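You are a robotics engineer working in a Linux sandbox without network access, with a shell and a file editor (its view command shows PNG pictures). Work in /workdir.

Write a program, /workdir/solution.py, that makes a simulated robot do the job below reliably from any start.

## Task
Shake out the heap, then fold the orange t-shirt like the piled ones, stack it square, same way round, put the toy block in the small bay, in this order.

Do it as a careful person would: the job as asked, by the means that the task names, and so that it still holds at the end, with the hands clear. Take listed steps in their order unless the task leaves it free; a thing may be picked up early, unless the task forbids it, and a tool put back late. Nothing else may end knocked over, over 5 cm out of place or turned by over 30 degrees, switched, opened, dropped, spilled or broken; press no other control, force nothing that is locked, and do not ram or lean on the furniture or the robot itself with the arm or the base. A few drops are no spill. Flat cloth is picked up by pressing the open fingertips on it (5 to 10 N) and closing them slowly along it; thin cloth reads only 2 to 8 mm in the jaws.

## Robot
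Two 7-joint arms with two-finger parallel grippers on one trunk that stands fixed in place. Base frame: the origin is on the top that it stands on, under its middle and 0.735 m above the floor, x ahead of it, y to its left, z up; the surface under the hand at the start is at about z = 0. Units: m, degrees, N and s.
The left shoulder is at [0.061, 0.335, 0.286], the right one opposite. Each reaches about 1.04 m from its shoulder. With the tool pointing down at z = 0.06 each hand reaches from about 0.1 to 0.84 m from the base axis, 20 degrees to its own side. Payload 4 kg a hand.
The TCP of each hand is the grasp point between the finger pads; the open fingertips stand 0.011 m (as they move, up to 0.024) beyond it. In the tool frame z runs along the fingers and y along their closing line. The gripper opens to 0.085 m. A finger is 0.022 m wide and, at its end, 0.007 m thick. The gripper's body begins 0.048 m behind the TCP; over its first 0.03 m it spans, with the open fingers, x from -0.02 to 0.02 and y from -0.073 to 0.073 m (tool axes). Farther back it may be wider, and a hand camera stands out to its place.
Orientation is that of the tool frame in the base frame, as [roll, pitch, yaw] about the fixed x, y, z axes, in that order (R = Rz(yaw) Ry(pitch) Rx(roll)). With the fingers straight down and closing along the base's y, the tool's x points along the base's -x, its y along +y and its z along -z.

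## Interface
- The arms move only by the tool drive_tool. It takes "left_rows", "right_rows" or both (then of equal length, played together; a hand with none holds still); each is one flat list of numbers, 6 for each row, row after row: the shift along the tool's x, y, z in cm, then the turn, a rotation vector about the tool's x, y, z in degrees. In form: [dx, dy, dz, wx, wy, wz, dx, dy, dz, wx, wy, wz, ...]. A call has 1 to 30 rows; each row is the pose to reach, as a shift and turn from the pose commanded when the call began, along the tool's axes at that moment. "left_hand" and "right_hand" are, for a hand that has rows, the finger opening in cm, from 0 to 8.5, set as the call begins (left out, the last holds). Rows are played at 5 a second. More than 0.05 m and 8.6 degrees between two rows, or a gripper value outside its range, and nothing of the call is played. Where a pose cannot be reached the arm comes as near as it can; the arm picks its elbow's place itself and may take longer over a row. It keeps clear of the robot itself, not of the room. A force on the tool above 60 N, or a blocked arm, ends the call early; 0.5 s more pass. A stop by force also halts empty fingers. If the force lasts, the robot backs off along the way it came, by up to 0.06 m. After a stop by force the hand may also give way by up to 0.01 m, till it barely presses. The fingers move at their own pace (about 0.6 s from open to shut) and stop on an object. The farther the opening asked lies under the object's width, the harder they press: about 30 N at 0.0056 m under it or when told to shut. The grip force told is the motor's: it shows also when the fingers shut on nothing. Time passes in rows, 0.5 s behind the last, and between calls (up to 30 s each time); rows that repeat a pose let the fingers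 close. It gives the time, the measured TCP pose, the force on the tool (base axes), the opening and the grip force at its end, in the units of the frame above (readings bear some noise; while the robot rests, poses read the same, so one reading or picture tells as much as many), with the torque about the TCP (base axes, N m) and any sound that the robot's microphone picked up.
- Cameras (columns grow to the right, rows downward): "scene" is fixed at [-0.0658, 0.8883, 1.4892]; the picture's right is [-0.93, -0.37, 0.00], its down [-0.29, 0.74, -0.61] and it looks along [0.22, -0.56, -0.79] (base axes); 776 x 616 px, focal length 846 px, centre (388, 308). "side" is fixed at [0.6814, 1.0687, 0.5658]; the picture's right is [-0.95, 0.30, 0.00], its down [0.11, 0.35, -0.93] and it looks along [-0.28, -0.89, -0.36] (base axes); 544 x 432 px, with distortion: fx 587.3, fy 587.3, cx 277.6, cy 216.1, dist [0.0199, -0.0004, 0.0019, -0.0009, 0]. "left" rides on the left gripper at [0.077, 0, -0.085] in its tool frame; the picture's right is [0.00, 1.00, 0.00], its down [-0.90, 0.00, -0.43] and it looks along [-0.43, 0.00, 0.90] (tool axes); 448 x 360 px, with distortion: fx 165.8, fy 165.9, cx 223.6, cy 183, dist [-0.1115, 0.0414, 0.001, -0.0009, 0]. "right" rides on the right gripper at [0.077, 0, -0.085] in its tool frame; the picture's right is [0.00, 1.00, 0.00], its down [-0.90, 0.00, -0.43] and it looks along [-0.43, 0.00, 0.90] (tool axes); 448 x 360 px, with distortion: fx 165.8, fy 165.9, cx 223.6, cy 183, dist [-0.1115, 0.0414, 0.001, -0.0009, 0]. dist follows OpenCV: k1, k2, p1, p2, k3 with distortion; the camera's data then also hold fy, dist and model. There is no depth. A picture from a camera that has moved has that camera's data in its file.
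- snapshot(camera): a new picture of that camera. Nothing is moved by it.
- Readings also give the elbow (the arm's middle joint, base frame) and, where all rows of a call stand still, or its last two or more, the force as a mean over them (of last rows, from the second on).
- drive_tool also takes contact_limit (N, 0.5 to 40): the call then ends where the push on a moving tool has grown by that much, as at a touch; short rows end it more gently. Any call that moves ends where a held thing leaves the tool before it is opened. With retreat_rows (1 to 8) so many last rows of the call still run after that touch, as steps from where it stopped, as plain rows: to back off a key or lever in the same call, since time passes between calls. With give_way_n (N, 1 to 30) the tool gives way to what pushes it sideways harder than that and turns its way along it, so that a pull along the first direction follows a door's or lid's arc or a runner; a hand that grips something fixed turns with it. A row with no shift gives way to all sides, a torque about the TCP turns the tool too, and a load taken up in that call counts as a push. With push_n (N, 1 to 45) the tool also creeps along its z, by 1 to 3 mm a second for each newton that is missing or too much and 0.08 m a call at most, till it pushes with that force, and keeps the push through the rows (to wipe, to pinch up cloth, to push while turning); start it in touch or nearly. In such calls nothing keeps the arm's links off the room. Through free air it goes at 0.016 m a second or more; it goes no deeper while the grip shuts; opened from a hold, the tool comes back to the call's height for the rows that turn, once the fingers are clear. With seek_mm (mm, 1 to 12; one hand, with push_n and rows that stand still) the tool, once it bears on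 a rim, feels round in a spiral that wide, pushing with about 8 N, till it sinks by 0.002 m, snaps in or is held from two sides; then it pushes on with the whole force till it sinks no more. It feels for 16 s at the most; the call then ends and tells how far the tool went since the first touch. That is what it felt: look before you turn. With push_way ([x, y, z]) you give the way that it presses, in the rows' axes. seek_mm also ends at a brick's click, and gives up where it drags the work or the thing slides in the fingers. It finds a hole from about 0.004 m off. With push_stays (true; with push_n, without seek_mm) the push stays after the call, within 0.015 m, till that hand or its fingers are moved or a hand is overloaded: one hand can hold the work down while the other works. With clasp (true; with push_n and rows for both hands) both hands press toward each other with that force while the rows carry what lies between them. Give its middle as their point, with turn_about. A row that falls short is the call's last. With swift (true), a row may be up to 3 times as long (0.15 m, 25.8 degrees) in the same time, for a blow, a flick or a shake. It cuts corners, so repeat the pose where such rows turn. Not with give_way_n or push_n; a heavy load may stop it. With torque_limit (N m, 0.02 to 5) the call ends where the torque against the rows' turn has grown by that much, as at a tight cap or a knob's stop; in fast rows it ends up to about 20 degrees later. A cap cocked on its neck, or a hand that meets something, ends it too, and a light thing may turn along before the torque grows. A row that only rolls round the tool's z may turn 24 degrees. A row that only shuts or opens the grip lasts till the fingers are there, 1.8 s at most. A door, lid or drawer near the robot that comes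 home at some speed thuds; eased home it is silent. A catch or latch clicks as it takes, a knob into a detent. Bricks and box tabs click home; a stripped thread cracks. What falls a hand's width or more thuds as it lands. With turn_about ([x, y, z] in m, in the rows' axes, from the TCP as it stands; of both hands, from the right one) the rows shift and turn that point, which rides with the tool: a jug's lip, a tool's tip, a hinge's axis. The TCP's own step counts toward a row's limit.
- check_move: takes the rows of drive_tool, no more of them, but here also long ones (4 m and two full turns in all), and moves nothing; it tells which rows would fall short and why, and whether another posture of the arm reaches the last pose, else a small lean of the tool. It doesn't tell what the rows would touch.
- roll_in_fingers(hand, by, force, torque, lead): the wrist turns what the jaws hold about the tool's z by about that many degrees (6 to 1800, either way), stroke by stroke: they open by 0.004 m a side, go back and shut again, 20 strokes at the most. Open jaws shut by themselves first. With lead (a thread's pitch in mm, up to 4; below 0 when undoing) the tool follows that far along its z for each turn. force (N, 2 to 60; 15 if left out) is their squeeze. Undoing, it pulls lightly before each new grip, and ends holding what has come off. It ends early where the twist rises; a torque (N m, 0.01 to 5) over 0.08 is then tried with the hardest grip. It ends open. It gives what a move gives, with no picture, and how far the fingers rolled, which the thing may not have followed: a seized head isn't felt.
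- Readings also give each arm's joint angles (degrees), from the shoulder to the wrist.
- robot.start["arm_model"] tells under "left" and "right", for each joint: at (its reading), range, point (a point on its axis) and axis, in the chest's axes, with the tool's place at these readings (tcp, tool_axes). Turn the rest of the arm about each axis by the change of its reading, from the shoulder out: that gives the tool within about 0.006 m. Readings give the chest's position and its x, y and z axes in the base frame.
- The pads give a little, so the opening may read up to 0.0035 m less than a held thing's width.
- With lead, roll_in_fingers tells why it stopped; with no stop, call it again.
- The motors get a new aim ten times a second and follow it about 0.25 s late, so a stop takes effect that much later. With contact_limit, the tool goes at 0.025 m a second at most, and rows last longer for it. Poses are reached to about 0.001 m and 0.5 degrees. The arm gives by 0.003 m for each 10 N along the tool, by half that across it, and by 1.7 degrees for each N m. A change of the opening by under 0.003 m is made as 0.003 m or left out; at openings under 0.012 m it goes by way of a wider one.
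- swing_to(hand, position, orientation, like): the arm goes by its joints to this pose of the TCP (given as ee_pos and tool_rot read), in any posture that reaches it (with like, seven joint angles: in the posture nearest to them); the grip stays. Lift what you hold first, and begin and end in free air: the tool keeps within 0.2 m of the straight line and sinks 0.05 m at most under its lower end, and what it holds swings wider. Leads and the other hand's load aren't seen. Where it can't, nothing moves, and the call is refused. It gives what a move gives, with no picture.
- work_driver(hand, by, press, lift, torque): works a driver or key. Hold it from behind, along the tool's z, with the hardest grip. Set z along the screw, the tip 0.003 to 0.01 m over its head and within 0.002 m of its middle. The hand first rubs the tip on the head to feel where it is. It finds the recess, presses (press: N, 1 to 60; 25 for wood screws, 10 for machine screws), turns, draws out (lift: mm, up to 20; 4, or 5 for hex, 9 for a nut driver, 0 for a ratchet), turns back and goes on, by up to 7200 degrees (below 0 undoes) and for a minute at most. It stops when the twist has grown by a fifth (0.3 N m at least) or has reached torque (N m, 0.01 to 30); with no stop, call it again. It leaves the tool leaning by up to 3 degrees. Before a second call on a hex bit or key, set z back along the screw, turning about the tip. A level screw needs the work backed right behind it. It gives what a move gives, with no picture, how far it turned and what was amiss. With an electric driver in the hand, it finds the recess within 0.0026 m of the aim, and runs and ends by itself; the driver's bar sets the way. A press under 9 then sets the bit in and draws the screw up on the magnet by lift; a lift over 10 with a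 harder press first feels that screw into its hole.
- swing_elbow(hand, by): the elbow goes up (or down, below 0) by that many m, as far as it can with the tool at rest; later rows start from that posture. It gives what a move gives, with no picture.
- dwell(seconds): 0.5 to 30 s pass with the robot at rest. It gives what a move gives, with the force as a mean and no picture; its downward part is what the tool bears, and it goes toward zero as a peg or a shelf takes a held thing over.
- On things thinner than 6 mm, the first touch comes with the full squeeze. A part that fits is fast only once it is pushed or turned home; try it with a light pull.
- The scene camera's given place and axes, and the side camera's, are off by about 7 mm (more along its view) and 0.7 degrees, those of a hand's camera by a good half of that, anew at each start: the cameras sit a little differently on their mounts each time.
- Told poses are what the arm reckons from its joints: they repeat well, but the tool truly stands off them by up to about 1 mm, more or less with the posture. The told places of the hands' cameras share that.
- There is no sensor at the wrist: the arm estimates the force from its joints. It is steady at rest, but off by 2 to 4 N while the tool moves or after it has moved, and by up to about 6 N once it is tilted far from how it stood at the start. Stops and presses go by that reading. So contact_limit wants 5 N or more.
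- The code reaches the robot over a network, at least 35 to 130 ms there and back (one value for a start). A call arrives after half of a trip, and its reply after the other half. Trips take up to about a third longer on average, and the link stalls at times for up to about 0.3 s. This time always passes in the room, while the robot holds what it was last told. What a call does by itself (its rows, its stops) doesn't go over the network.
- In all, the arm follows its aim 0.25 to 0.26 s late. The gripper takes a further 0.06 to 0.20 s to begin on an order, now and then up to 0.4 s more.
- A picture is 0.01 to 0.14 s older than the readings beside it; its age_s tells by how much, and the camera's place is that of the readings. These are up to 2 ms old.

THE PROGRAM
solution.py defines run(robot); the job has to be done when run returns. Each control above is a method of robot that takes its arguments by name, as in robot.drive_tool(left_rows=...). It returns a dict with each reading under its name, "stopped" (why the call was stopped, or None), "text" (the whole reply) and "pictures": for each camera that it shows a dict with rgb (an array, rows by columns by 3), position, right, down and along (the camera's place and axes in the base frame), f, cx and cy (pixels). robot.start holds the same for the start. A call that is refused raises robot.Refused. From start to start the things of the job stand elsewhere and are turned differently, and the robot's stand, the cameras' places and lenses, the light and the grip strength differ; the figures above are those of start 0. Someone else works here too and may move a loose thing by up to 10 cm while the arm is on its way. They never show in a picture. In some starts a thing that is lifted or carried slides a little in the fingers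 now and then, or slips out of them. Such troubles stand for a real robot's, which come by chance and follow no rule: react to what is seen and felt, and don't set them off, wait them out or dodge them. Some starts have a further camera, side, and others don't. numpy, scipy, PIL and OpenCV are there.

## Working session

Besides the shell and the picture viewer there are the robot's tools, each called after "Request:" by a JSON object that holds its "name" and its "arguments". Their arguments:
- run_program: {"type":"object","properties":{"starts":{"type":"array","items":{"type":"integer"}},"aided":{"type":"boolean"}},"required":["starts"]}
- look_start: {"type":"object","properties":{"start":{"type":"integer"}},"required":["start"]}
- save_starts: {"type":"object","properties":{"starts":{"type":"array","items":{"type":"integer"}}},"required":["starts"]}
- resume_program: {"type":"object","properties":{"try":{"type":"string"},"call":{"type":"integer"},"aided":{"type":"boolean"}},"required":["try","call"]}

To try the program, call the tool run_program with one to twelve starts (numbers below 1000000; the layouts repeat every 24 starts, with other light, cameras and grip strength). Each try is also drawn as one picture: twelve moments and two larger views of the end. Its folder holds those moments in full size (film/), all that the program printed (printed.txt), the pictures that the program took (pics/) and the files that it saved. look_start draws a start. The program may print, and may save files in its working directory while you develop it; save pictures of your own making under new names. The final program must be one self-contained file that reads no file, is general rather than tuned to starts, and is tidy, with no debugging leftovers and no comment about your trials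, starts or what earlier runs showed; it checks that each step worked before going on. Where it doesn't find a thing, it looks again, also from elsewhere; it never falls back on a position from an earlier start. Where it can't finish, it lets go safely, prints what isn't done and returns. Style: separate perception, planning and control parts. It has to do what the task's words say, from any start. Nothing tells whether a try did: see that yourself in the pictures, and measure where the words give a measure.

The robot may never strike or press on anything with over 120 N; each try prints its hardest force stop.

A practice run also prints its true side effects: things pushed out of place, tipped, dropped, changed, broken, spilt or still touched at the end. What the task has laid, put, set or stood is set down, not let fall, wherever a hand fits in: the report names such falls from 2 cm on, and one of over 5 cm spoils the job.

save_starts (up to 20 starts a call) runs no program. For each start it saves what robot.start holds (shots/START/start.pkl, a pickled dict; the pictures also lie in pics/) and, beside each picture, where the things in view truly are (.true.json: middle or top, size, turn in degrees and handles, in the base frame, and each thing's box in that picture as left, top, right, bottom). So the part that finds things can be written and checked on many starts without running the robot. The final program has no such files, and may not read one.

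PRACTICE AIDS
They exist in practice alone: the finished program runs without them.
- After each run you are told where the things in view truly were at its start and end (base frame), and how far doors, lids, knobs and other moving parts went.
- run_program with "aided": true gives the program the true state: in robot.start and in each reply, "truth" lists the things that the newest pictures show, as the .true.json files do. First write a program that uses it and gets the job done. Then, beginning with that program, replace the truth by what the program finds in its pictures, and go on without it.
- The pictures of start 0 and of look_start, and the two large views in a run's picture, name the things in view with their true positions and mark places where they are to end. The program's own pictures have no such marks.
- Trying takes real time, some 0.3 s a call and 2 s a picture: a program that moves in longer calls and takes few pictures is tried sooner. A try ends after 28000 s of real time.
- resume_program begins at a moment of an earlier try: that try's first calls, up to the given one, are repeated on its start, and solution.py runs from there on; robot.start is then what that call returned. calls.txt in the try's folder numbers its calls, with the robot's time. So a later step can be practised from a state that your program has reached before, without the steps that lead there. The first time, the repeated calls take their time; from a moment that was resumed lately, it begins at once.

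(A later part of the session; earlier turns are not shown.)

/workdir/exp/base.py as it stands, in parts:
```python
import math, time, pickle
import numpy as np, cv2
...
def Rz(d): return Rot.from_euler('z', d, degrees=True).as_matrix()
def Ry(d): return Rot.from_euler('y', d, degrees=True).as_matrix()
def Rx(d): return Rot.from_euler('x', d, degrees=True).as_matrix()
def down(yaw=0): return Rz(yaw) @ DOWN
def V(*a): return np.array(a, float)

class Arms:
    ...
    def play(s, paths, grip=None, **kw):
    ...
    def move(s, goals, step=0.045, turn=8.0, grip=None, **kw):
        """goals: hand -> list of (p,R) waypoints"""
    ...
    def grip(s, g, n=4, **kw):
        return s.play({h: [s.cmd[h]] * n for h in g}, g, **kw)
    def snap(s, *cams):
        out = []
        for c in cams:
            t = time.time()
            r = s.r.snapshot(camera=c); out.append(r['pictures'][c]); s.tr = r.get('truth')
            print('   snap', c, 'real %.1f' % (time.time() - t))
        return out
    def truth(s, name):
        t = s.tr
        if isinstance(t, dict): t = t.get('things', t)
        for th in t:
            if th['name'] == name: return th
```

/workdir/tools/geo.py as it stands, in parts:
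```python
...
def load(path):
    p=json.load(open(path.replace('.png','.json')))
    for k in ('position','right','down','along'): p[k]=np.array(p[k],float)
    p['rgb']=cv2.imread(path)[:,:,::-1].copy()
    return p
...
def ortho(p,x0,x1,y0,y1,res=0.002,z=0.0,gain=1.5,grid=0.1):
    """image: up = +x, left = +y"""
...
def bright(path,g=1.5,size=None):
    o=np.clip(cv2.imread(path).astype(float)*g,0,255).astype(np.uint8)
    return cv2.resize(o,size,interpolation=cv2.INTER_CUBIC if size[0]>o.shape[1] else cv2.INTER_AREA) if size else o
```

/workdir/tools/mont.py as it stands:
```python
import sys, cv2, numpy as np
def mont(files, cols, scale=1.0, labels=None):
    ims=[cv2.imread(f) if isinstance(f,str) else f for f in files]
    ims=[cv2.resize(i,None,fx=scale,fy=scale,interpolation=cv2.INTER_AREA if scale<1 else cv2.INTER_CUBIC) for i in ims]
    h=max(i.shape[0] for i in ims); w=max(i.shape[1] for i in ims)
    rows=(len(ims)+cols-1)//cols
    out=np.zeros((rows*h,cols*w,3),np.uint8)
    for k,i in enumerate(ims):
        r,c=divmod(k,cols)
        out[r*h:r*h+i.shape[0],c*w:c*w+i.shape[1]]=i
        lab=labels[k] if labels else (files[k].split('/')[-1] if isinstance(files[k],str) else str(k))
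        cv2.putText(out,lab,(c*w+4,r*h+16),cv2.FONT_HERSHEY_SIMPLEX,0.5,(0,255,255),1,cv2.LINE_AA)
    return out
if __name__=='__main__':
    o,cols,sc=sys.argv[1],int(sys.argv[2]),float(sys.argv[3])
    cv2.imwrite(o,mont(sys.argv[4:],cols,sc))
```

```bash
cd /workdir; for d in runs/005*; do echo $d; cut -c1-170 $d/printed.txt; ls -l --time-style=full-iso $d | tail -4; done
```

```text
runs/005_start17
   call 30 rows, t 6.6 real 5.2 stopped None []
      left [0.4881 0.1684 0.1595] err 0.0009 F [0.5, 0.4, 0.9] w 0.0409 0.2 [34.2, 30.9, 26.3, 97.0, -22.0, 58.5, -47.6]
      right [ 0.5828 -0.1544  0.1599] err 0.0008 F [-0.1, 0.2, 0.3] w 0.0452 0.0 [173.0, -31.6, 144.8, 107.1, 47.8, 28.6, -47.5]
   call 7 rows, t 8.6 real 2.9 stopped None []
      left [0.5536 0.112  0.0899] err 0.0006 F [1.0, 0.2, -0.2] w 0.0409 0.1 [33.7, 44.1, 30.1, 91.4, -44.6, 54.7, -83.3]
      right [ 0.7266 -0.0761  0.0896] err 0.0006 F [-0.6, -0.7, 0.4] w 0.0452 0.0 [175.3, -62.9, 124.4, 75.1, 73.3, 51.4, -53.3]
   snap left real 0.8
   snap right real 0.6
   call 3 rows, t 9.9 real 2.6 stopped None []
      left [0.5548 0.0819 0.0394] err 0.0007 F [0.2, 1.3, 0.3] w 0.0409 0.0 [34.9, 49.6, 27.3, 90.8, -48.4, 49.5, -82.6]
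      right [ 0.7252 -0.0463  0.0404] err 0.0008 F [-0.8, 0.0, 1.3] w 0.0452 0.0 [175.3, -75.5, 110.7, 74.1, 92.1, 60.7, -60.7]
   call 6 rows, t 11.7 real 9.6 stopped None []
      left [0.5555 0.0794 0.029 ] err 0.0113 F [-0.7, 1.3, 1.0] w 0.0409 0.5 [34.7, 50.7, 26.6, 90.8, -49.1, 48.3, -82.1]
      right [ 0.7269 -0.046   0.0334] err 0.0070 F [-1.0, 0.5, 1.3] w 0.0452 0.1 [175.5, -76.2, 111.0, 73.6, 92.4, 60.4, -60.6]
   snap left real 1.9
   snap right real 1.1
   call 4 rows, t 18.1 real 64.5 stopped None []
      left [0.556  0.0781 0.0287] err 0.0014 F [-0.5, 0.2, 6.3] w 0.0035 10.3 [34.7, 50.7, 26.5, 90.7, -49.2, 48.1, -81.8]
      right [ 0.7307 -0.0452  0.0277] err 0.0069 F [-2.4, -0.2, 5.5] w 0.0017 32.1 [175.5, -77.7, 109.7, 72.6, 93.9, 61.2, -60.1]
   snap left real 2.2
   snap right real 1.8
   snap side real 2.0
   call 20 rows, t 22.9 real 35.5 stopped None []
      left [0.4516 0.1997 0.5588] err 0.0020 F [0.4, -0.6, 1.1] w 0.0032 9.5 [62.9, -3.7, 30.8, 70.4, 17.2, 87.2, -118.8]
      right [ 0.449  -0.1983  0.5584] err 0.0025 F [0.6, 1.0, -1.6] w 0.0017 32.1 [121.9, -17.7, 61.8, 71.7, 41.1, 96.4, -136.5]
   snap side real 1.4
   snap scene real 1.6
lifted ([[0.441, 0.167, 0.25], [0.444, -0.128, 0.252], [0.459, -0.191, 0.494], [0.464, 0.19, 0.526]], [0.484, 0.023, 0.416], 0.19, 0.55)
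   call 1 rows, t 23.9 real 4.9 stopped None []
      left [0.4517 0.215  0.558 ] err 0.0026 F [-0.4, -1.9, -0.7] w 0.0032 9.3 [61.9, -4.9, 31.4, 71.4, 17.1, 86.7, -117.3]
      right [ 0.4504 -0.2135  0.5573] err 0.0031 F [-0.5, 3.2, -0.8] w 0.0017 32.1 [119.1, -19.3, 59.0, 72.8, 42.1, 96.5, -136.0]
w 0.21500000000000002 -3.4999999999999996
   call 1 rows, t 24.6 real 4.9 stopped None []
      left [0.4516 0.2294 0.5586] err 0.0022 F [-0.2, -4.5, 0.0] w 0.0032 9.6 [61.0, -6.0, 32.2, 72.1, 16.9, 86.5, -115.5]
      right [ 0.4498 -0.2285  0.5578] err 0.0027 F [-0.5, 4.5, -0.9] w 0.0017 32.0 [116.4, -20.6, 56.5, 73.4, 42.8, 97.1, -135.5]
w 0.23000000000000004 -7.4
   snap side real 1.5
   snap scene real 1.7
   snap left real 1.4
   snap right real 1.4
spread ([[0.44, 0.145, 0.267], [0.431, -0.127, 0.283], [0.464, -0.193, 0.498], [0.463, 0.22, 0.527]], [0.489, 0.022, 0.449], 0.18, 0.55)
   call 9 rows, t 31.3 real 34.3 stopped None []
      left [0.4219 0.2218 0.5585] err 0.0024 F [-0.4, -2.6, -0.6] w 0.0032 9.1 [70.5, -10.1, 31.7, 74.9, 23.2, 89.2, -123.5]
      right [ 0.4201 -0.2206  0.5577] err 0.0027 F [1.4, 1.8, -0.2] w 0.0017 31.9 [109.9, -19.6, 48.3, 75.8, 41.0, 97.9, -138.3]
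   snap side real 2.0
   snap scene real 1.5
shaken ([[0.433, 0.149, 0.26], [0.43, -0.131, 0.273], [0.432, -0.192, 0.495], [0.434, 0.212, 0.527]], [0.467, 0.022, 0.439], 0.15, 0.55)
   call 19 rows, t 36.2 real 27.1 stopped None []
      left [0.6287 0.222  0.0332] err 0.0022 F [-0.9, -0.8, 2.8] w 0.0032 9.4 [24.2, 45.8, 17.6, 100.7, -27.8, 17.3, -78.8]
      right [ 0.6309 -0.2213  0.0325] err 0.0027 F [-1.4, 0.3, 0.4] w 0.0017 31.5 [161.4, -56.3, 131.2, 101.7, 81.7, 41.3, -165.8]
   snap side real 1.6
laid ([[0.367, 0.156, 0.003], [0.388, -0.138, 0.011], [0.589, -0.193, 0.013], [0.631, 0.211, 0.005]], [0.579, 0.019, 0.002], 0.62, 0.033)
   call 18 rows, t 41.2 real 16.9 stopped None []
      left [0.5    0.2001 0.3788] err 0.0012 F [0.2, -1.4, -0.4] w 0.0853 0.0 [39.3, 3.2, 18.1, 95.3, 9.1, 58.9, -24.9]
      right [ 0.4997 -0.1995  0.378 ] err 0.0021 F [0.0, -0.5, -0.6] w 0.0853 0.0 [135.5, -33.0, 74.5, 97.2, 54.3, 80.7, -63.4]
   snap side real 1.5
   snap scene real 0.8
   snap left real 0.7
   snap right real 0.6
end ([[0.37, 0.157, 0.003], [0.387, -0.14, 0.011], [0.585, -0.19, 0.012], [0.588, 0.215, 0.015]], [0.58, 0.016, 0.002], 0.61, 0.045)
-rw-r--r-- 1 agent agent 1163519 1970-01-01 00:00:00.000000000 +0000 film.png
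drwxr-xr-x 2 agent agent    4096 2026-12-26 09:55:14.953865200 +0000 pics
-rw-r--r-- 1 agent agent    4502 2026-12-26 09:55:14.957536632 +0000 printed.txt
-rw-r--r-- 1 agent agent    7139 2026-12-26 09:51:17.739241609 +0000 solution.py
runs/005_start20
   call 30 rows, t 6.8 real 5.4 stopped None []
      left [0.5098 0.1671 0.1508] err 0.0008 F [-0.2, 0.0, -0.4] w 0.0405 0.0 [22.5, 32.2, 11.2, 94.1, -15.8, 55.9, -52.8]
      right [ 0.5905 -0.155   0.151 ] err 0.0005 F [-0.9, 1.4, -1.7] w 0.0453 0.0 [13.9, 29.8, -8.7, 105.1, 21.3, 22.0, -26.6]
   call 5 rows, t 8.6 real 2.5 stopped None []
      left [0.5829 0.1257 0.0898] err 0.0004 F [-1.0, -1.8, 0.8] w 0.0405 0.0 [21.6, 44.4, 14.3, 85.7, -32.0, 52.0, -76.9]
      right [ 0.7035 -0.1002  0.0893] err 0.0008 F [0.0, 1.8, -1.4] w 0.0453 0.0 [17.0, 48.2, -7.7, 81.2, 20.8, 27.6, -25.4]
   snap left real 0.8
   snap right real 0.6
   call 4 rows, t 10.3 real 3.9 stopped None []
      left [0.5777 0.0957 0.0406] err 0.0011 F [-0.4, -0.3, 0.3] w 0.0405 0.0 [24.4, 49.3, 13.7, 86.5, -35.4, 46.4, -76.1]
      right [ 0.7087 -0.0698  0.0395] err 0.0008 F [0.4, 0.9, -0.5] w 0.0453 0.1 [21.4, 54.2, -4.7, 78.6, 21.2, 24.2, -28.9]
   call 2 rows, t 11.3 real 7.1 stopped None []
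      left [0.5775 0.0963 0.0262] err 0.0017 F [-0.1, -1.2, 5.3] w 0.0405 0.1 [24.0, 50.6, 13.1, 86.9, -36.1, 44.7, -75.0]
      right [ 0.7095 -0.0698  0.0262] err 0.0018 F [-0.9, 0.9, 3.1] w 0.0455 0.1 [21.7, 55.4, -4.1, 78.8, 21.3, 22.6, -29.3]
   snap left real 2.0
   snap right real 1.8
   call 2 rows, t 17.5 real 55.7 stopped None []
      left [0.5778 0.096  0.0275] err 0.0031 F [-0.2, 1.0, 5.1] w 0.0044 8.0 [24.0, 50.7, 13.2, 86.4, -35.9, 45.3, -75.3]
      right [ 0.7096 -0.0685  0.0281] err 0.0041 F [-0.6, 2.6, 4.3] w 0.0028 26.6 [21.6, 55.3, -4.3, 78.8, 21.2, 22.6, -29.1]
   snap left real 2.9
   snap right real 2.9
   snap side real 3.3
   call 21 rows, t 22.8 real 38.7 stopped None []
      left [0.4501 0.1996 0.5605] err 0.0006 F [2.0, -1.8, 0.9] w 0.0039 6.5 [42.1, -3.2, 12.3, 70.1, 14.8, 86.4, -117.0]
      right [ 0.4501 -0.1995  0.5596] err 0.0006 F [0.9, 2.0, -1.5] w 0.0028 27.1 [19.2, -2.4, -8.8, 69.4, 13.2, 86.4, -115.7]
   snap side real 2.3
   snap scene real 1.8
lifted ([[0.437, 0.146, 0.255], [0.442, -0.146, 0.27], [0.443, -0.189, 0.534], [0.463, 0.191, 0.53]], [0.489, 0.021, 0.425], 0.16, 0.559)
   call 1 rows, t 24.0 real 5.4 stopped None []
      left [0.45   0.2147 0.5603] err 0.0004 F [1.7, -2.7, 1.6] w 0.0039 6.8 [40.9, -4.3, 13.4, 71.2, 14.1, 85.9, -114.9]
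      right [ 0.4498 -0.2148  0.5604] err 0.0005 F [-0.8, 4.7, -0.2] w 0.0028 26.8 [17.8, -3.5, -7.1, 70.4, 11.8, 85.8, -112.8]
w 0.21500000000000002 -3.6000000000000005
   call 1 rows, t 24.8 real 6.1 stopped None []
      left [0.4499 0.2288 0.5594] err 0.0013 F [1.4, -3.1, 0.7] w 0.0039 6.5 [39.9, -5.2, 14.7, 72.1, 13.3, 85.4, -112.7]
      right [ 0.45   -0.2291  0.5604] err 0.0010 F [-0.1, 4.2, -1.0] w 0.0028 26.2 [16.6, -4.2, -5.3, 71.0, 10.3, 85.4, -110.0]
w 0.23000000000000004 -3.500000000000001
   call 1 rows, t 25.7 real 7.5 stopped None []
      left [0.4498 0.243  0.5603] err 0.0020 F [0.7, -6.2, 1.3] w 0.0037 6.2 [38.9, -6.1, 16.0, 72.6, 12.3, 85.0, -110.4]
      right [ 0.4504 -0.243   0.5594] err 0.0021 F [-1.8, 7.6, -1.5] w 0.0028 26.8 [15.4, -5.1, -3.7, 72.1, 9.0, 84.5, -107.5]
w 0.24500000000000005 -10.0
   snap side real 1.9
   snap scene real 1.9
   snap left real 2.2
   snap right real 1.4
spread ([[0.45, 0.115, 0.266], [0.435, -0.167, 0.285], [0.447, -0.23, 0.53], [0.461, 0.229, 0.536]], [0.471, 0.017, 0.467], 0.16, 0.559)
   call 9 rows, t 30.9 real 36.1 stopped None []
      left [0.4204 0.2364 0.5598] err 0.0007 F [2.0, -2.3, 2.1] w 0.0039 6.9 [45.8, -9.4, 16.0, 75.3, 16.6, 87.0, -116.2]
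      right [ 0.4197 -0.2363  0.5598] err 0.0008 F [-0.9, 5.0, -0.4] w 0.0028 26.5 [15.3, -8.5, -6.8, 74.9, 10.1, 85.5, -110.4]
   snap side real 2.3
   snap scene real 2.7
shaken ([[0.471, 0.115, 0.262], [0.441, -0.172, 0.281], [0.414, -0.225, 0.531], [0.43, 0.223, 0.534]], [0.449, 0.017, 0.46], 0.19, 0.559)
   call 19 rows, t 35.7 real 30.6 stopped None []
      left [0.6296 0.2351 0.036 ] err 0.0022 F [1.3, -4.0, 0.6] w 0.0037 6.6 [18.5, 44.7, 11.0, 101.3, -14.3, 15.2, -88.8]
      right [ 0.6293 -0.2363  0.0346] err 0.0011 F [1.3, 5.0, 0.4] w 0.0023 26.7 [11.3, 44.6, 0.3, 101.1, 13.4, 14.9, -113.6]
   snap side real 2.0
laid ([[0.366, 0.121, 0.002], [0.393, -0.184, 0.013], [0.616, -0.225, 0.009], [0.635, 0.222, 0.01]], [0.574, 0.022, 0.002], 0.67, 0.034)
   call 18 rows, t 40.7 real 10.9 stopped None []
      left [0.4993 0.1997 0.38  ] err 0.0008 F [1.1, 0.0, 0.1] w 0.0851 0.0 [26.8, 3.0, 4.5, 95.4, 10.5, 58.4, -25.9]
      right [ 0.4994 -0.1997  0.3803] err 0.0007 F [1.6, 2.5, -1.7] w 0.0851 0.1 [0.1, 4.1, -24.3, 94.6, 13.4, 59.0, -28.5]
   snap side real 1.5
   snap scene real 0.9
   snap left real 0.6
   snap right real 0.6
end ([[0.356, 0.124, 0.002], [0.415, -0.18, 0.013], [0.628, -0.181, 0.004], [0.617, 0.235, 0.012]], [0.568, 0.051, 0.002], 0.69, 0.026)
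-rw-r--r-- 1 agent agent 1180046 1970-01-01 00:00:00.000000000 +0000 film.png
drwxr-xr-x 2 agent agent    4096 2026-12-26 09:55:25.063481088 +0000 pics
-rw-r--r-- 1 agent agent    4810 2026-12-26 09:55:25.065537001 +0000 printed.txt
-rw-r--r-- 1 agent agent    7139 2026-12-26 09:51:18.018006183 +0000 solution.py
```

```bash
cd /workdir; ls runs/005_start20/pics/*.png | xargs -n1 basename | tr '\n' ' '; python3 - <<'EOF'
import sys,glob; sys.path.insert(0,'tools')
from geo import *
ims=[]
for d in ('runs/005_start20','runs/005_start17'):
    sd=sorted(glob.glob(d+'/pics/*side.png')); sc=sorted(glob.glob(d+'/pics/*scene.png')); lf=sorted(glob.glob(d+'/pics/*left.png'))
    ims+=[bright(sd[3],1.5,(480,380)),bright(sc[3],1.5,(480,380)),bright(sc[-1],1.5,(480,380)),ortho(load(lf[-1]),0.25,0.82,-0.36,0.36,0.0015)]
cv2.imwrite('out/a.png',mont(ims,4))
EOF
```

```text
000_left.png 000_right.png 000_scene.png 000_side.png 004_left.png 005_right.png 008_left.png 009_right.png 012_left.png 013_right.png 014_side.png 017_side.png 018_scene.png 022_side.png 023_scene.png 024_left.png 025_right.png 027_side.png 029_scene.png 031_side.png 034_side.png 035_scene.png 036_left.png 037_right.png 
```

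View /workdir/out/a.png

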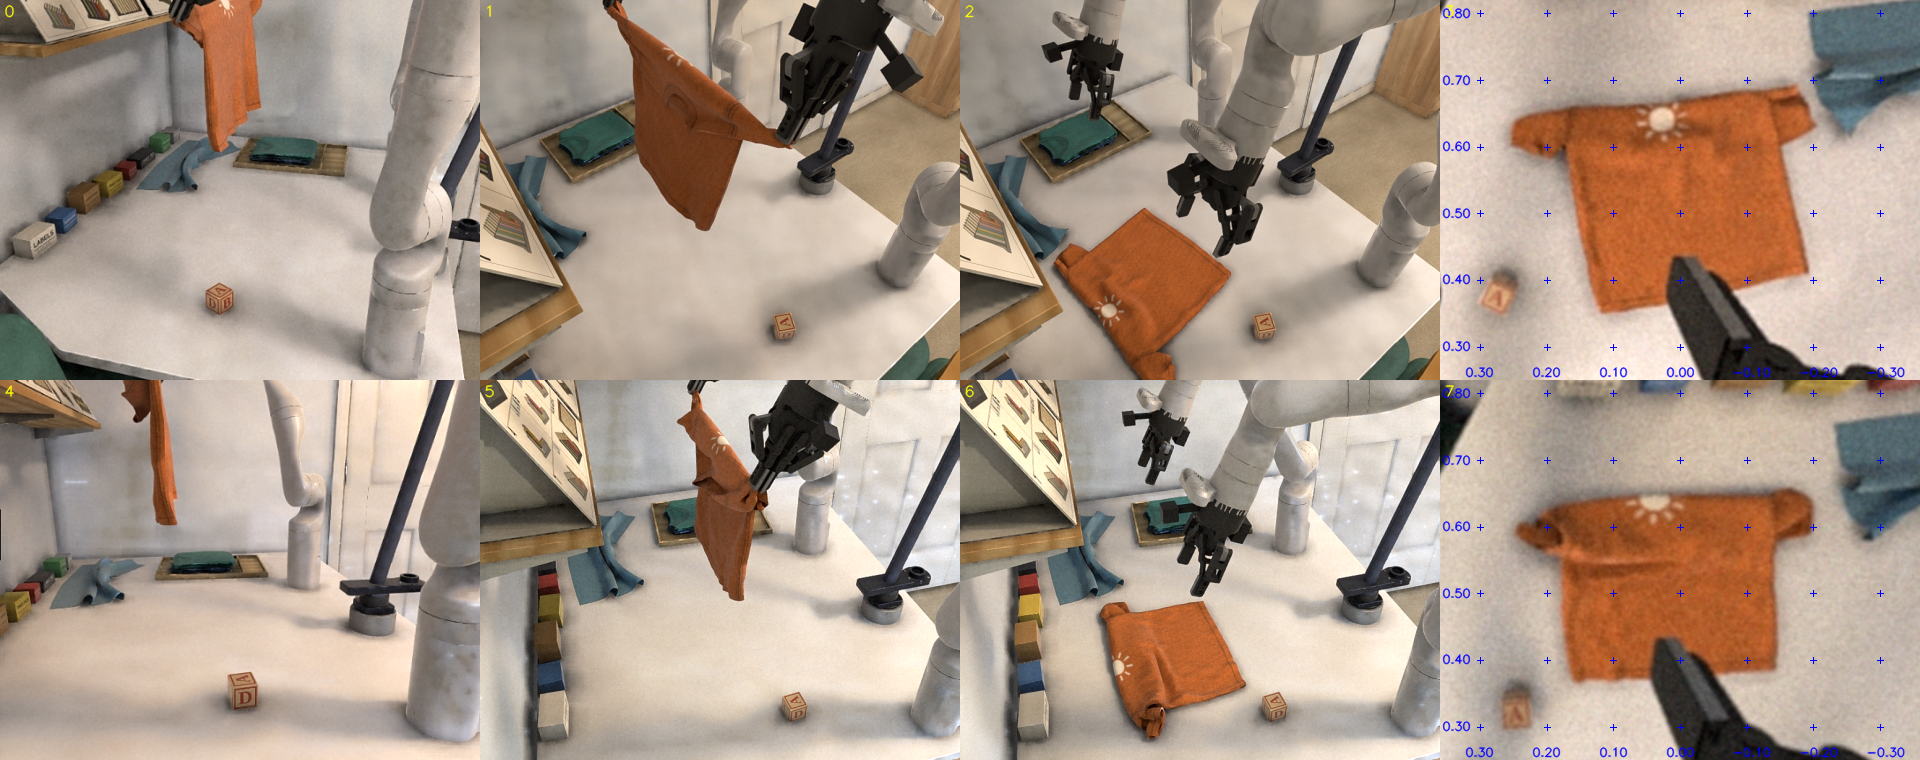

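```bash
cd /workdir; python3 - <<'EOF'
s=open('exp/base.py').read()
s=s.replace("import math, time, pickle","import math, time, pickle, os, re\n_log=open('log.txt','w')\ndef print(*a):\n    _log.write(' '.join(str(x) for x in a)+'\\n'); _log.flush()\n")
s=s.replace("def snap(s, *cams):","def snap(s, *cams, tag=None):").replace("            print('   snap', c, 'real %.1f' % (time.time() - t))\n","            if tag: pickle.dump(out[-1], open(f'{tag}_{c}.pkl', 'wb'))\n")
open('exp/base.py','w').write(s)
EOF
cat > exp/e3.py <<'EOF'
def stage1(A, fast):
    sh = A.truth('orange t-shirt'); c = np.array(sh['centre']); c[2] = 0
    n = np.array(sh['neck']) - c; a = math.degrees(math.atan2(n[1], n[0]))
    def H(x, y, z): return c + Rz(a) @ V(x, y, z)
    pr = (0.088, -0.072); pl = (-0.072, 0.072)
    GL = Rx(-15) @ down(276 + a); GR = Rz(12) @ Ry(-25) @ down(-180)
    A.move({'left': [(V(0.45, 0.25, 0.25), down(130)), (V(0.45, 0.2, 0.2), down(200)), (H(pl[0], pl[1] + 0.03, 0.09), GL)],
            'right': [(V(0.45, -0.25, 0.25), down(-100)), (V(0.5, -0.2, 0.2), GR), (H(pr[0], pr[1] - 0.03, 0.09), GR)]}, grip={'left': 4.0, 'right': 4.0})
    A.move({'left': [(H(*pl, z), None) for z in (0.07, 0.045, 0.033, 0.0245)], 'right': [(H(*pr, z), None) for z in (0.07, 0.045, 0.033, 0.0245)]}, step=0.03)
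    shut(A, fast)
    RL, RR = Ry(-20) @ down(270), Ry(-20) @ down(-270)
    w = 0.225
    A.move({'left': [(H(*pl, 0.07), None), (V(0.45, 0.15, 0.2), None), (V(0.42, w, 0.42), RL)], 'right': [(H(*pr, 0.07), None), (V(0.54, -0.15, 0.2), None), (V(0.42, -w, 0.42), RR)]}, grip={'left': 0, 'right': 0})
    seq = [(0.48, 0.48), (0.38, 0.40), (0.48, 0.48), (0.38, 0.42), (0.30, 0.38), (0.28, 0.34), (0.28,0.34)]
    A.play({'left': [(V(x, w, z), RL) for x, z in seq], 'right': [(V(x, -w, z), RR) for x, z in seq]}, swift=True)
    seq = [(0.56, 0.06), (0.59, 0.035)]
    A.move({'left': [(V(x, w, z), RL) for x, z in seq], 'right': [(V(x, -w, z), RR) for x, z in seq]})
    A.move({'left': [(V(0.59, w, 0.036+0.002*k), None) for k in range(3)] + [(V(0.59, w+0.02, 0.12), None), (V(0.5, 0.2, 0.36), Ry(-25) @ down(200))], 'right': [(V(0.59, -w, 0.036+0.002*k), None) for k in range(3)] + [(V(0.59, -w-0.02, 0.12), None), (V(0.5, -0.2, 0.36), Ry(-25) @ down(160))]}, grip={'left': 6, 'right': 6})
    A.snap('left', 'right', tag='s1')

def shut(A, fast, hands=('left', 'right')):
    if fast:
        A.play({h: [(A.cmd[h][0] + V(0, 0, 0.0004 * (k + 1)), A.cmd[h][1]) for k in range(4)] for h in hands}, {h: 0 for h in hands})
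    else:
        A.grip({h: 0 for h in hands}, n=1)

def run(robot):
    A = Arms(robot)
    print(os.getcwd())
    m = re.search(r'start(\d+)', os.getcwd())
    k = int(m.group(1)) // 24 % 12 if m else np.random.randint(12)
    pinch, fling, fast = k % 3, k // 3 % 2, k // 6
    print('variant', pinch, fling, fast)
    def show(tag):
        t = A.truth('orange t-shirt'); print(tag, t and (t['own_corners'], t['neck'], t['lies_open'], t['top_z']))
    stage1(A, fast); show('s1')
    t = A.truth('orange t-shirt')
    a, b = sorted([np.array(p) for p in t['own_corners'][:2]], key=lambda p: -p[1]); a[2] = b[2] = 0
    v = (a - b) / np.linalg.norm(a - b); u = V(v[1], -v[0], 0); ang = math.degrees(math.atan2(u[1], u[0]))
    iu, iv, yaw = [(0.008, 0.016, 270), (0.016, 0.008, 180), (0.014, 0.014, 225)][pinch]
    if pinch == 2: yaw = 315
    pa, pb = a + iu * u - iv * v, b + iu * u + iv * v
    Z = lambda z: V(0, 0, z)
    GL, GR = down(yaw + ang), down(-yaw + ang)
    A.move({'left': [(pa + Z(0.15), down(250)), (pa + Z(0.07), GL)] + [(pa + Z(z), GL) for z in (0.04, 0.03, 0.0215)], 'right': [(pb + Z(0.15), down(-250)), (pb + Z(0.07), GR)] + [(pb + Z(z), GR) for z in (0.04, 0.03, 0.0215)]}, grip={'left': 4.5, 'right': 4.5})
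    A.snap('left', tag='p0')
    shut(A, fast)
    A.snap('left', tag='p1')
    w = 0.155 - iv + 0.004; yc = -0.05
    def pair(seq): return {'left': [(V(x, yc + w, z), Ry(-t) @ down(yaw)) for x, z, t in seq], 'right': [(V(x, yc - w, z), Ry(-t) @ down(-yaw)) for x, z, t in seq]}
    A.move(pair([(0.36, 0.1, 0), (0.42, 0.3, 10), (0.42, 0.52, 30)]), grip={'left': 0, 'right': 0})
    A.play(pair([(0.48, 0.58, 30), (0.38, 0.50, 30), (0.48, 0.58, 30), (0.38, 0.52, 30), (0.36, 0.52, 30), (0.36, 0.52, 30)]), swift=True)
    A.snap('side', 'scene', tag='h2'); show('hang')
    if fling:
        A.play(pair([(0.48, 0.52, 30), (0.52, 0.52, 30), (0.40, 0.52, 30), (0.28, 0.48, 30), (0.30, 0.37, 30), (0.38, 0.26, 25), (0.48, 0.16, 20), (0.56, 0.08, 20), (0.62, 0.05, 20), (0.65, 0.035, 20)]), swift=True)
    else:
        A.move(pair([(0.25, 0.48, 30), (0.58, 0.08, 20), (0.65, 0.035, 20)]))
    A.snap('left', tag='p2')
    g = pair([(0.652, 0.036, 20), (0.654, 0.038, 20), (0.656, 0.04, 20), (0.665, 0.08, 20), (0.6, 0.15, 25)])
    g['left'].append((V(0.52, 0.15, 0.38), Ry(-25) @ down(180))); g['right'].append((V(0.52, -0.25, 0.38), Ry(-25) @ down(180)))
    A.move(g, grip={'left': 5, 'right': 5})
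    A.grip({'left': 8.5, 'right': 8.5}, n=1)
    A.snap('left', 'right', 'scene', tag='s2'); show('s2')
EOF
cat exp/base.py exp/e3.py > solution.py
```

```text
(no output)
```

Request:
{"name": "run_program", "arguments": {"starts": [20,44,68,92,116,140,164,188], "aided": true}}

```text
start 20: the program ran to its end; ended at 52 s after 25 calls; force stops 0; side effects: none; picture: runs/006_start20/film.png
truly, at the start (base frame, m): orange t-shirt middle [0.633, 0.013, 0.032], its own corners (two of the hem, then the upper outer ends) [[0.555, 0.001, 0.001], [0.626, 0.016, 0.001], [0.691, -0.081, 0.001], [0.572, 0.084, 0.001]], the middle of its top edge [0.719, -0.003, 0.005], 20% lying open; toy block middle [0.387, 0.272, 0.02], turned -116.0 degrees; small bay top [0.267, -0.573, 0.005], turned -87.0 degrees; folded teal t-shirt middle [0.437, -0.561, 0.036], turned -86.0 degrees; blue towel middle [0.727, -0.417, 0.01], its own corners [[0.596, -0.601, 0.001], [0.817, -0.64, 0.001], [0.802, -0.189, 0.001], [0.628, -0.227, 0.001]], 59% lying open; folded blue t-shirt middle [0.451, -0.566, 0.015], turned -89.0 degrees; memory tray middle [0.406, -0.566, 0.009], turned -87.0 degrees
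truly, at the end (base frame, m): orange t-shirt middle [0.48, -0.025, 0.006], its own corners (two of the hem, then the upper outer ends) [[0.645, 0.108, 0.03], [0.657, -0.185, 0.024], [0.378, -0.235, 0.007], [0.399, 0.152, 0.022]], the middle of its top edge [0.28, -0.013, 0.002], 84% lying open; toy block middle [0.387, 0.272, 0.02], turned -116.0 degrees; small bay top [0.267, -0.573, 0.005], turned -87.0 degrees

start 44: the program ran to its end; ended at 54 s after 25 calls; force stops 0; side effects: none; picture: runs/006_start44/film.png
truly, at the start (base frame, m): orange t-shirt middle [0.633, 0.013, 0.032], its own corners (two of the hem, then the upper outer ends) [[0.555, 0.001, 0.001], [0.626, 0.016, 0.001], [0.691, -0.081, 0.001], [0.572, 0.084, 0.001]], the middle of its top edge [0.719, -0.003, 0.005], 20% lying open; toy block middle [0.387, 0.272, 0.02], turned -116.0 degrees; small bay top [0.267, -0.573, 0.005], turned -87.0 degrees; folded teal t-shirt middle [0.437, -0.561, 0.036], turned -86.0 degrees; folded blue t-shirt middle [0.451, -0.566, 0.015], turned -89.0 degrees; memory tray middle [0.406, -0.566, 0.009], turned -87.0 degrees; blue towel middle [0.727, -0.417, 0.01], its own corners [[0.596, -0.601, 0.001], [0.817, -0.64, 0.001], [0.802, -0.189, 0.001], [0.628, -0.227, 0.001]], 59% lying open
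truly, at the end (base frame, m): orange t-shirt middle [0.526, -0.048, 0.006], its own corners (two of the hem, then the upper outer ends) [[0.642, 0.102, 0.013], [0.647, -0.197, 0.006], [0.47, -0.233, 0.007], [0.445, 0.132, 0.012]], the middle of its top edge [0.336, -0.05, 0.002], 76% lying open; toy block middle [0.387, 0.272, 0.02], turned -116.0 degrees; small bay top [0.267, -0.573, 0.005], turned -87.0 degrees

start 68: the program ran to its end; ended at 60 s after 25 calls; force stops 0; side effects: none; picture: runs/006_start68/film.png
truly, at the start (base frame, m): orange t-shirt middle [0.633, 0.013, 0.032], its own corners (two of the hem, then the upper outer ends) [[0.555, 0.001, 0.001], [0.626, 0.016, 0.001], [0.691, -0.081, 0.001], [0.572, 0.084, 0.001]], the middle of its top edge [0.719, -0.003, 0.005], 20% lying open; toy block middle [0.387, 0.272, 0.02], turned -116.0 degrees; small bay top [0.267, -0.573, 0.005], turned -87.0 degrees; folded teal t-shirt middle [0.437, -0.561, 0.036], turned -86.0 degrees; folded blue t-shirt middle [0.451, -0.566, 0.015], turned -89.0 degrees; memory tray middle [0.406, -0.566, 0.009], turned -87.0 degrees; blue towel middle [0.727, -0.417, 0.01], its own corners [[0.596, -0.601, 0.001], [0.817, -0.64, 0.001], [0.802, -0.189, 0.001], [0.628, -0.227, 0.001]], 59% lying open
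truly, at the end (base frame, m): orange t-shirt middle [0.526, -0.018, 0.009], its own corners (two of the hem, then the upper outer ends) [[0.636, 0.101, 0.017], [0.654, -0.175, 0.009], [0.423, -0.206, 0.006], [0.489, 0.113, 0.016]], the middle of its top edge [0.33, -0.002, 0.007], 65% lying open; toy block middle [0.387, 0.272, 0.02], turned -116.0 degrees; small bay top [0.267, -0.573, 0.005], turned -87.0 degrees

start 92: the program ran to its end; ended at 53 s after 25 calls; force stops 0; side effects: none; picture: runs/006_start92/film.png
truly, at the start (base frame, m): orange t-shirt middle [0.633, 0.013, 0.032], its own corners (two of the hem, then the upper outer ends) [[0.555, 0.001, 0.001], [0.626, 0.016, 0.001], [0.691, -0.081, 0.001], [0.572, 0.084, 0.001]], the middle of its top edge [0.719, -0.003, 0.005], 20% lying open; toy block middle [0.387, 0.272, 0.02], turned -116.0 degrees; small bay top [0.267, -0.573, 0.005], turned -87.0 degrees; folded teal t-shirt middle [0.437, -0.561, 0.036], turned -86.0 degrees; folded blue t-shirt middle [0.451, -0.566, 0.015], turned -89.0 degrees; blue towel middle [0.727, -0.417, 0.01], its own corners [[0.596, -0.601, 0.001], [0.817, -0.64, 0.001], [0.802, -0.189, 0.001], [0.628, -0.227, 0.001]], 59% lying open; memory tray middle [0.406, -0.566, 0.009], turned -87.0 degrees
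truly, at the end (base frame, m): orange t-shirt middle [0.497, 0.001, 0.005], its own corners (two of the hem, then the upper outer ends) [[0.653, 0.115, 0.016], [0.654, -0.17, 0.017], [0.374, -0.222, 0.001], [0.428, 0.218, 0.01]], the middle of its top edge [0.301, 0.023, 0.002], 87% lying open; toy block middle [0.387, 0.272, 0.02], turned -116.0 degrees; small bay top [0.267, -0.573, 0.005], turned -87.0 degrees

start 116: the program ran to its end; ended at 59 s after 25 calls; force stops 0; side effects: none; picture: runs/006_start116/film.png
truly, at the start (base frame, m): orange t-shirt middle [0.633, 0.013, 0.032], its own corners (two of the hem, then the upper outer ends) [[0.555, 0.001, 0.001], [0.626, 0.016, 0.001], [0.691, -0.081, 0.001], [0.572, 0.084, 0.001]], the middle of its top edge [0.719, -0.003, 0.005], 20% lying open; toy block middle [0.387, 0.272, 0.02], turned -116.0 degrees; small bay top [0.267, -0.573, 0.005], turned -87.0 degrees; folded teal t-shirt middle [0.437, -0.561, 0.036], turned -86.0 degrees; blue towel middle [0.727, -0.417, 0.01], its own corners [[0.596, -0.601, 0.001], [0.817, -0.64, 0.001], [0.802, -0.189, 0.001], [0.628, -0.227, 0.001]], 59% lying open; folded blue t-shirt middle [0.451, -0.566, 0.015], turned -89.0 degrees
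truly, at the end (base frame, m): orange t-shirt middle [0.508, -0.048, 0.006], its own corners (two of the hem, then the upper outer ends) [[0.64, 0.107, 0.015], [0.643, -0.195, 0.007], [0.446, -0.21, 0.005], [0.419, 0.137, 0.013]], the middle of its top edge [0.311, -0.053, 0.004], 80% lying open; toy block middle [0.387, 0.272, 0.02], turned -116.0 degrees; small bay top [0.267, -0.573, 0.005], turned -87.0 degrees
truly, parts that move: brown shipping box left bottom flap turns from 90 (shut) to 0 (open) degrees: 0 at the start, 0 to 0 on the way, 0 at the end; brown shipping box front bottom flap turns from 90 (shut) to 0 (open) degrees: 0 at the start, 0 to 0 on the way, 0 at the end

start 140: the program ran to its end; ended at 67 s after 25 calls; force stops 0; side effects: none; picture: runs/006_start140/film.png
truly, at the start (base frame, m): orange t-shirt middle [0.633, 0.013, 0.032], its own corners (two of the hem, then the upper outer ends) [[0.555, 0.001, 0.001], [0.626, 0.016, 0.001], [0.691, -0.081, 0.001], [0.572, 0.084, 0.001]], the middle of its top edge [0.719, -0.003, 0.005], 20% lying open; toy block middle [0.387, 0.272, 0.02], turned -116.0 degrees; small bay top [0.267, -0.573, 0.005], turned -87.0 degrees; folded teal t-shirt middle [0.437, -0.561, 0.036], turned -86.0 degrees; folded blue t-shirt middle [0.451, -0.566, 0.015], turned -89.0 degrees; memory tray middle [0.406, -0.566, 0.009], turned -87.0 degrees; blue towel middle [0.727, -0.417, 0.01], its own corners [[0.596, -0.601, 0.001], [0.817, -0.64, 0.001], [0.802, -0.189, 0.001], [0.628, -0.227, 0.001]], 59% lying open
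truly, at the end (base frame, m): orange t-shirt middle [0.487, -0.029, 0.006], its own corners (two of the hem, then the upper outer ends) [[0.648, 0.103, 0.013], [0.65, -0.205, 0.02], [0.349, -0.238, 0.007], [0.401, 0.144, 0.014]], the middle of its top edge [0.291, 0.002, 0.003], 84% lying open; toy block middle [0.387, 0.272, 0.02], turned -116.0 degrees; small bay top [0.267, -0.573, 0.005], turned -87.0 degrees

start 164: the program ran to its end; ended at 55 s after 25 calls; force stops 0; side effects: none; picture: runs/006_start164/film.png
truly, at the start (base frame, m): orange t-shirt middle [0.633, 0.013, 0.032], its own corners (two of the hem, then the upper outer ends) [[0.555, 0.001, 0.001], [0.626, 0.016, 0.001], [0.691, -0.081, 0.001], [0.572, 0.084, 0.001]], the middle of its top edge [0.719, -0.003, 0.005], 20% lying open; toy block middle [0.387, 0.272, 0.02], turned -116.0 degrees; small bay top [0.267, -0.573, 0.005], turned -87.0 degrees; folded teal t-shirt middle [0.437, -0.561, 0.036], turned -86.0 degrees; blue towel middle [0.727, -0.417, 0.01], its own corners [[0.596, -0.601, 0.001], [0.817, -0.64, 0.001], [0.802, -0.189, 0.001], [0.628, -0.227, 0.001]], 59% lying open; folded blue t-shirt middle [0.451, -0.566, 0.015], turned -89.0 degrees; memory tray middle [0.406, -0.566, 0.009], turned -87.0 degrees
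truly, at the end (base frame, m): orange t-shirt middle [0.468, -0.039, 0.005], its own corners (two of the hem, then the upper outer ends) [[0.67, 0.105, 0.019], [0.673, -0.195, 0.015], [0.359, -0.261, 0.008], [0.41, 0.147, 0.013]], the middle of its top edge [0.266, -0.027, 0.002], 94% lying open; toy block middle [0.387, 0.272, 0.02], turned -116.0 degrees; small bay top [0.267, -0.573, 0.005], turned -87.0 degrees

start 188: the program ran to its end; ended at 60 s after 25 calls; force stops 0; side effects: none; picture: runs/006_start188/film.png
truly, at the start (base frame, m): orange t-shirt middle [0.633, 0.013, 0.032], its own corners (two of the hem, then the upper outer ends) [[0.555, 0.001, 0.001], [0.626, 0.016, 0.001], [0.691, -0.081, 0.001], [0.572, 0.084, 0.001]], the middle of its top edge [0.719, -0.003, 0.005], 20% lying open; toy block middle [0.387, 0.272, 0.02], turned -116.0 degrees; small bay top [0.267, -0.573, 0.005], turned -87.0 degrees; folded teal t-shirt middle [0.437, -0.561, 0.036], turned -86.0 degrees; folded blue t-shirt middle [0.451, -0.566, 0.015], turned -89.0 degrees; memory tray middle [0.406, -0.566, 0.009], turned -87.0 degrees
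truly, at the end (base frame, m): orange t-shirt middle [0.503, -0.08, 0.007], its own corners (two of the hem, then the upper outer ends) [[0.643, 0.091, 0.015], [0.64, -0.198, 0.021], [0.462, -0.23, 0.006], [0.377, 0.11, 0.02]], the middle of its top edge [0.313, -0.121, 0.003], 80% lying open; toy block middle [0.387, 0.272, 0.02], turned -116.0 degrees; small bay top [0.267, -0.573, 0.005], turned -87.0 degrees
```

```bash
cd /workdir; for d in runs/006*; do echo $d $(stat -c %y $d/solution.py | cut -c12-19) $(stat -c %y $d/printed.txt | cut -c12-19); grep -E "^(variant|s1|s2|hang|/)" $d/log.txt; done; grep -E "call" runs/006_start20/log.txt | cut -c1-50;  grep -E "call" runs/006_start164/log.txt | cut -c1-50
```

```text
runs/006_start116 09:58:09 09:58:10
/workdir/runs/006_start116
variant 1 1 0
s1 ([[0.306, 0.126, 0.005], [0.336, -0.18, 0.012], [0.561, -0.219, 0.007], [0.585, 0.213, 0.015]], [0.535, 0.024, 0.002], 0.7, 0.029)
hang ([[0.355, 0.099, 0.496], [0.353, -0.2, 0.505], [0.455, -0.233, 0.214], [0.376, 0.114, 0.206]], [0.402, -0.047, 0.127], 0.18, 0.524)
s2 ([[0.64, 0.107, 0.015], [0.643, -0.195, 0.007], [0.446, -0.21, 0.005], [0.419, 0.137, 0.013]], [0.311, -0.053, 0.004], 0.8, 0.028)
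runs/006_start140 09:58:11 09:58:11
/workdir/runs/006_start140
variant 2 1 0
s1 ([[0.302, 0.119, 0.002], [0.335, -0.188, 0.011], [0.56, -0.221, 0.001], [0.576, 0.219, 0.013]], [0.506, 0.016, 0.002], 0.71, 0.027)
hang ([[0.353, 0.11, 0.495], [0.358, -0.207, 0.5], [0.38, -0.209, 0.163], [0.395, 0.125, 0.212]], [0.391, -0.007, 0.106], 0.15, 0.518)
s2 ([[0.648, 0.103, 0.013], [0.65, -0.205, 0.02], [0.349, -0.238, 0.007], [0.401, 0.144, 0.014]], [0.291, 0.002, 0.003], 0.84, 0.035)
runs/006_start164 09:58:43 09:58:44
/workdir/runs/006_start164
variant 0 0 1
s1 ([[0.306, 0.13, 0.002], [0.333, -0.181, 0.008], [0.56, -0.221, 0.007], [0.574, 0.215, 0.016]], [0.502, 0.016, 0.002], 0.69, 0.036)
hang ([[0.37, 0.11, 0.502], [0.368, -0.196, 0.506], [0.336, -0.223, 0.171], [0.314, 0.12, 0.196]], [0.363, -0.033, 0.092], 0.12, 0.513)
s2 ([[0.67, 0.105, 0.019], [0.673, -0.195, 0.015], [0.359, -0.261, 0.008], [0.41, 0.147, 0.013]], [0.266, -0.027, 0.002], 0.94, 0.029)
runs/006_start188 09:58:07 09:58:08
/workdir/runs/006_start188
variant 1 0 1
s1 ([[0.33, 0.125, 0.002], [0.33, -0.177, 0.012], [0.556, -0.223, 0.009], [0.593, 0.21, 0.017]], [0.518, 0.011, 0.002], 0.68, 0.029)
hang ([[0.357, 0.1, 0.489], [0.352, -0.2, 0.506], [0.416, -0.207, 0.212], [0.367, 0.108, 0.179]], [0.351, -0.114, 0.115], 0.13, 0.524)
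s2 ([[0.643, 0.091, 0.015], [0.64, -0.198, 0.021], [0.462, -0.23, 0.006], [0.377, 0.11, 0.02]], [0.313, -0.121, 0.003], 0.8, 0.031)
runs/006_start20 09:58:09 09:58:09
/workdir/runs/006_start20
variant 0 0 0
s1 ([[0.322, 0.118, 0.009], [0.33, -0.173, 0.013], [0.559, -0.219, 0.007], [0.59, 0.209, 0.019]], [0.517, 0.02, 0.002], 0.68, 0.027)
hang ([[0.367, 0.11, 0.507], [0.366, -0.202, 0.507], [0.402, -0.203, 0.17], [0.373, 0.142, 0.209]], [0.409, -0.012, 0.109], 0.19, 0.52)
s2 ([[0.645, 0.108, 0.03], [0.657, -0.185, 0.024], [0.378, -0.235, 0.007], [0.399, 0.152, 0.022]], [0.28, -0.013, 0.002], 0.84, 0.034)
runs/006_start44 09:58:09 09:58:09
/workdir/runs/006_start44
variant 1 0 0
s1 ([[0.312, 0.126, 0.004], [0.339, -0.177, 0.013], [0.558, -0.218, 0.011], [0.588, 0.214, 0.015]], [0.517, 0.021, 0.002], 0.69, 0.027)
hang ([[0.358, 0.099, 0.492], [0.353, -0.199, 0.506], [0.428, -0.238, 0.213], [0.372, 0.131, 0.216]], [0.37, -0.048, 0.132], 0.14, 0.524)
s2 ([[0.642, 0.102, 0.013], [0.647, -0.197, 0.006], [0.47, -0.233, 0.007], [0.445, 0.132, 0.012]], [0.336, -0.05, 0.002], 0.76, 0.031)
runs/006_start68 09:58:09 09:58:09
/workdir/runs/006_start68
variant 2 0 0
s1 ([[0.343, 0.107, 0.002], [0.337, -0.185, 0.006], [0.559, -0.225, 0.008], [0.59, 0.211, 0.016]], [0.507, 0.015, 0.002], 0.68, 0.037)
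hang ([[0.356, 0.106, 0.493], [0.356, -0.205, 0.502], [0.38, -0.182, 0.192], [0.393, 0.139, 0.235]], [0.387, -0.002, 0.132], 0.16, 0.522)
s2 ([[0.636, 0.101, 0.017], [0.654, -0.175, 0.009], [0.423, -0.206, 0.006], [0.489, 0.113, 0.016]], [0.33, -0.002, 0.007], 0.65, 0.044)
runs/006_start92 09:58:45 09:58:46
/workdir/runs/006_start92
variant 0 1 0
s1 ([[0.34, 0.097, 0.003], [0.329, -0.184, 0.011], [0.56, -0.221, 0.001], [0.585, 0.214, 0.016]], [0.51, 0.01, 0.002], 0.66, 0.031)
hang ([[0.362, 0.108, 0.498], [0.368, -0.193, 0.506], [0.364, -0.203, 0.18], [0.329, 0.135, 0.235]], [0.354, 0.016, 0.13], 0.12, 0.523)
s2 ([[0.653, 0.115, 0.016], [0.654, -0.17, 0.017], [0.374, -0.222, 0.001], [0.428, 0.218, 0.01]], [0.301, 0.023, 0.002], 0.87, 0.029)
   call 30 rows, t 6.6 real 7.0 stopped None []
   call 5 rows, t 8.4 real 2.6 stopped None []
   call 5 rows, t 10.0 real 9.4 stopped None []
   call 1 rows, t 15.7 real 69.9 stopped None []
   call 20 rows, t 20.3 real 60.8 stopped None []
   call 7 rows, t 23.3 real 32.7 stopped None []
   call 10 rows, t 25.9 real 33.7 stopped None []
   call 14 rows, t 29.8 real 18.7 stopped None []
   call 13 rows, t 33.4 real 7.5 stopped None []
   call 1 rows, t 35.3 real 15.1 stopped None []
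   call 12 rows, t 38.5 real 29.3 stopped None []
   call 6 rows, t 41.6 real 26.3 stopped None []
   call 17 rows, t 46.0 real 33.8 stopped None []
   call 19 rows, t 50.6 real 20.0 stopped None []
   call 1 rows, t 51.9 real 2.2 stopped None []
   call 30 rows, t 6.8 real 7.3 stopped None []
   call 5 rows, t 8.5 real 2.4 stopped None []
   call 5 rows, t 10.1 real 8.5 stopped None []
   call 4 rows, t 16.4 real 72.5 stopped None []
   call 19 rows, t 21.0 real 49.4 stopped None []
   call 7 rows, t 24.0 real 27.6 stopped None []
   call 10 rows, t 26.8 real 29.2 stopped None []
   call 14 rows, t 31.6 real 21.4 stopped None []
   call 14 rows, t 35.2 real 6.5 stopped None []
   call 4 rows, t 37.1 real 16.3 stopped None []
   call 13 rows, t 41.1 real 32.1 stopped None []
   call 6 rows, t 45.0 real 26.5 stopped None []
   call 17 rows, t 49.2 real 31.4 stopped None []
   call 19 rows, t 53.7 real 15.3 stopped None []
   call 1 rows, t 54.9 real 1.7 stopped None []
```

```bash
cd /workdir; cat > tools/v.py <<'EOF'
import sys,glob,os; sys.path.insert(0,'/workdir/tools')
from geo import *
def pk(f): return pickle.load(open(f,'rb'))
def dirs(n): return sorted(glob.glob(f'/workdir/runs/{n:03d}_*'),key=lambda d:int(''.join(c for c in d.split('start')[-1].split('_')[0] if c.isdigit())))
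def rgb(p,size=None,g=1.5):
    o=np.clip(p['rgb'][:,:,::-1]*float(g),0,255).astype(np.uint8)
    return cv2.resize(o,size,interpolation=cv2.INTER_CUBIC if size[0]>o.shape[1] else cv2.INTER_AREA) if size else o
EOF
python3 - <<'EOF'
from tools.v import *
ds=dirs(6)
ims=[ortho(pk(d+'/s2_left.pkl'),0.2,0.74,-0.36,0.3,0.0014) for d in ds]
cv2.imwrite('out/a.png',mont(ims,4,1,[d[-8:] for d in ds]))
ims=[]
for d in ds[:3]:
    ims+=[rgb(pk(d+f'/{t}.pkl'),(380,305)) for t in ('p0_left','p1_left','h2_side','h2_scene','p2_left')]
cv2.imwrite('out/b.png',mont(ims,5))
EOF
```

```text
(no output)
```

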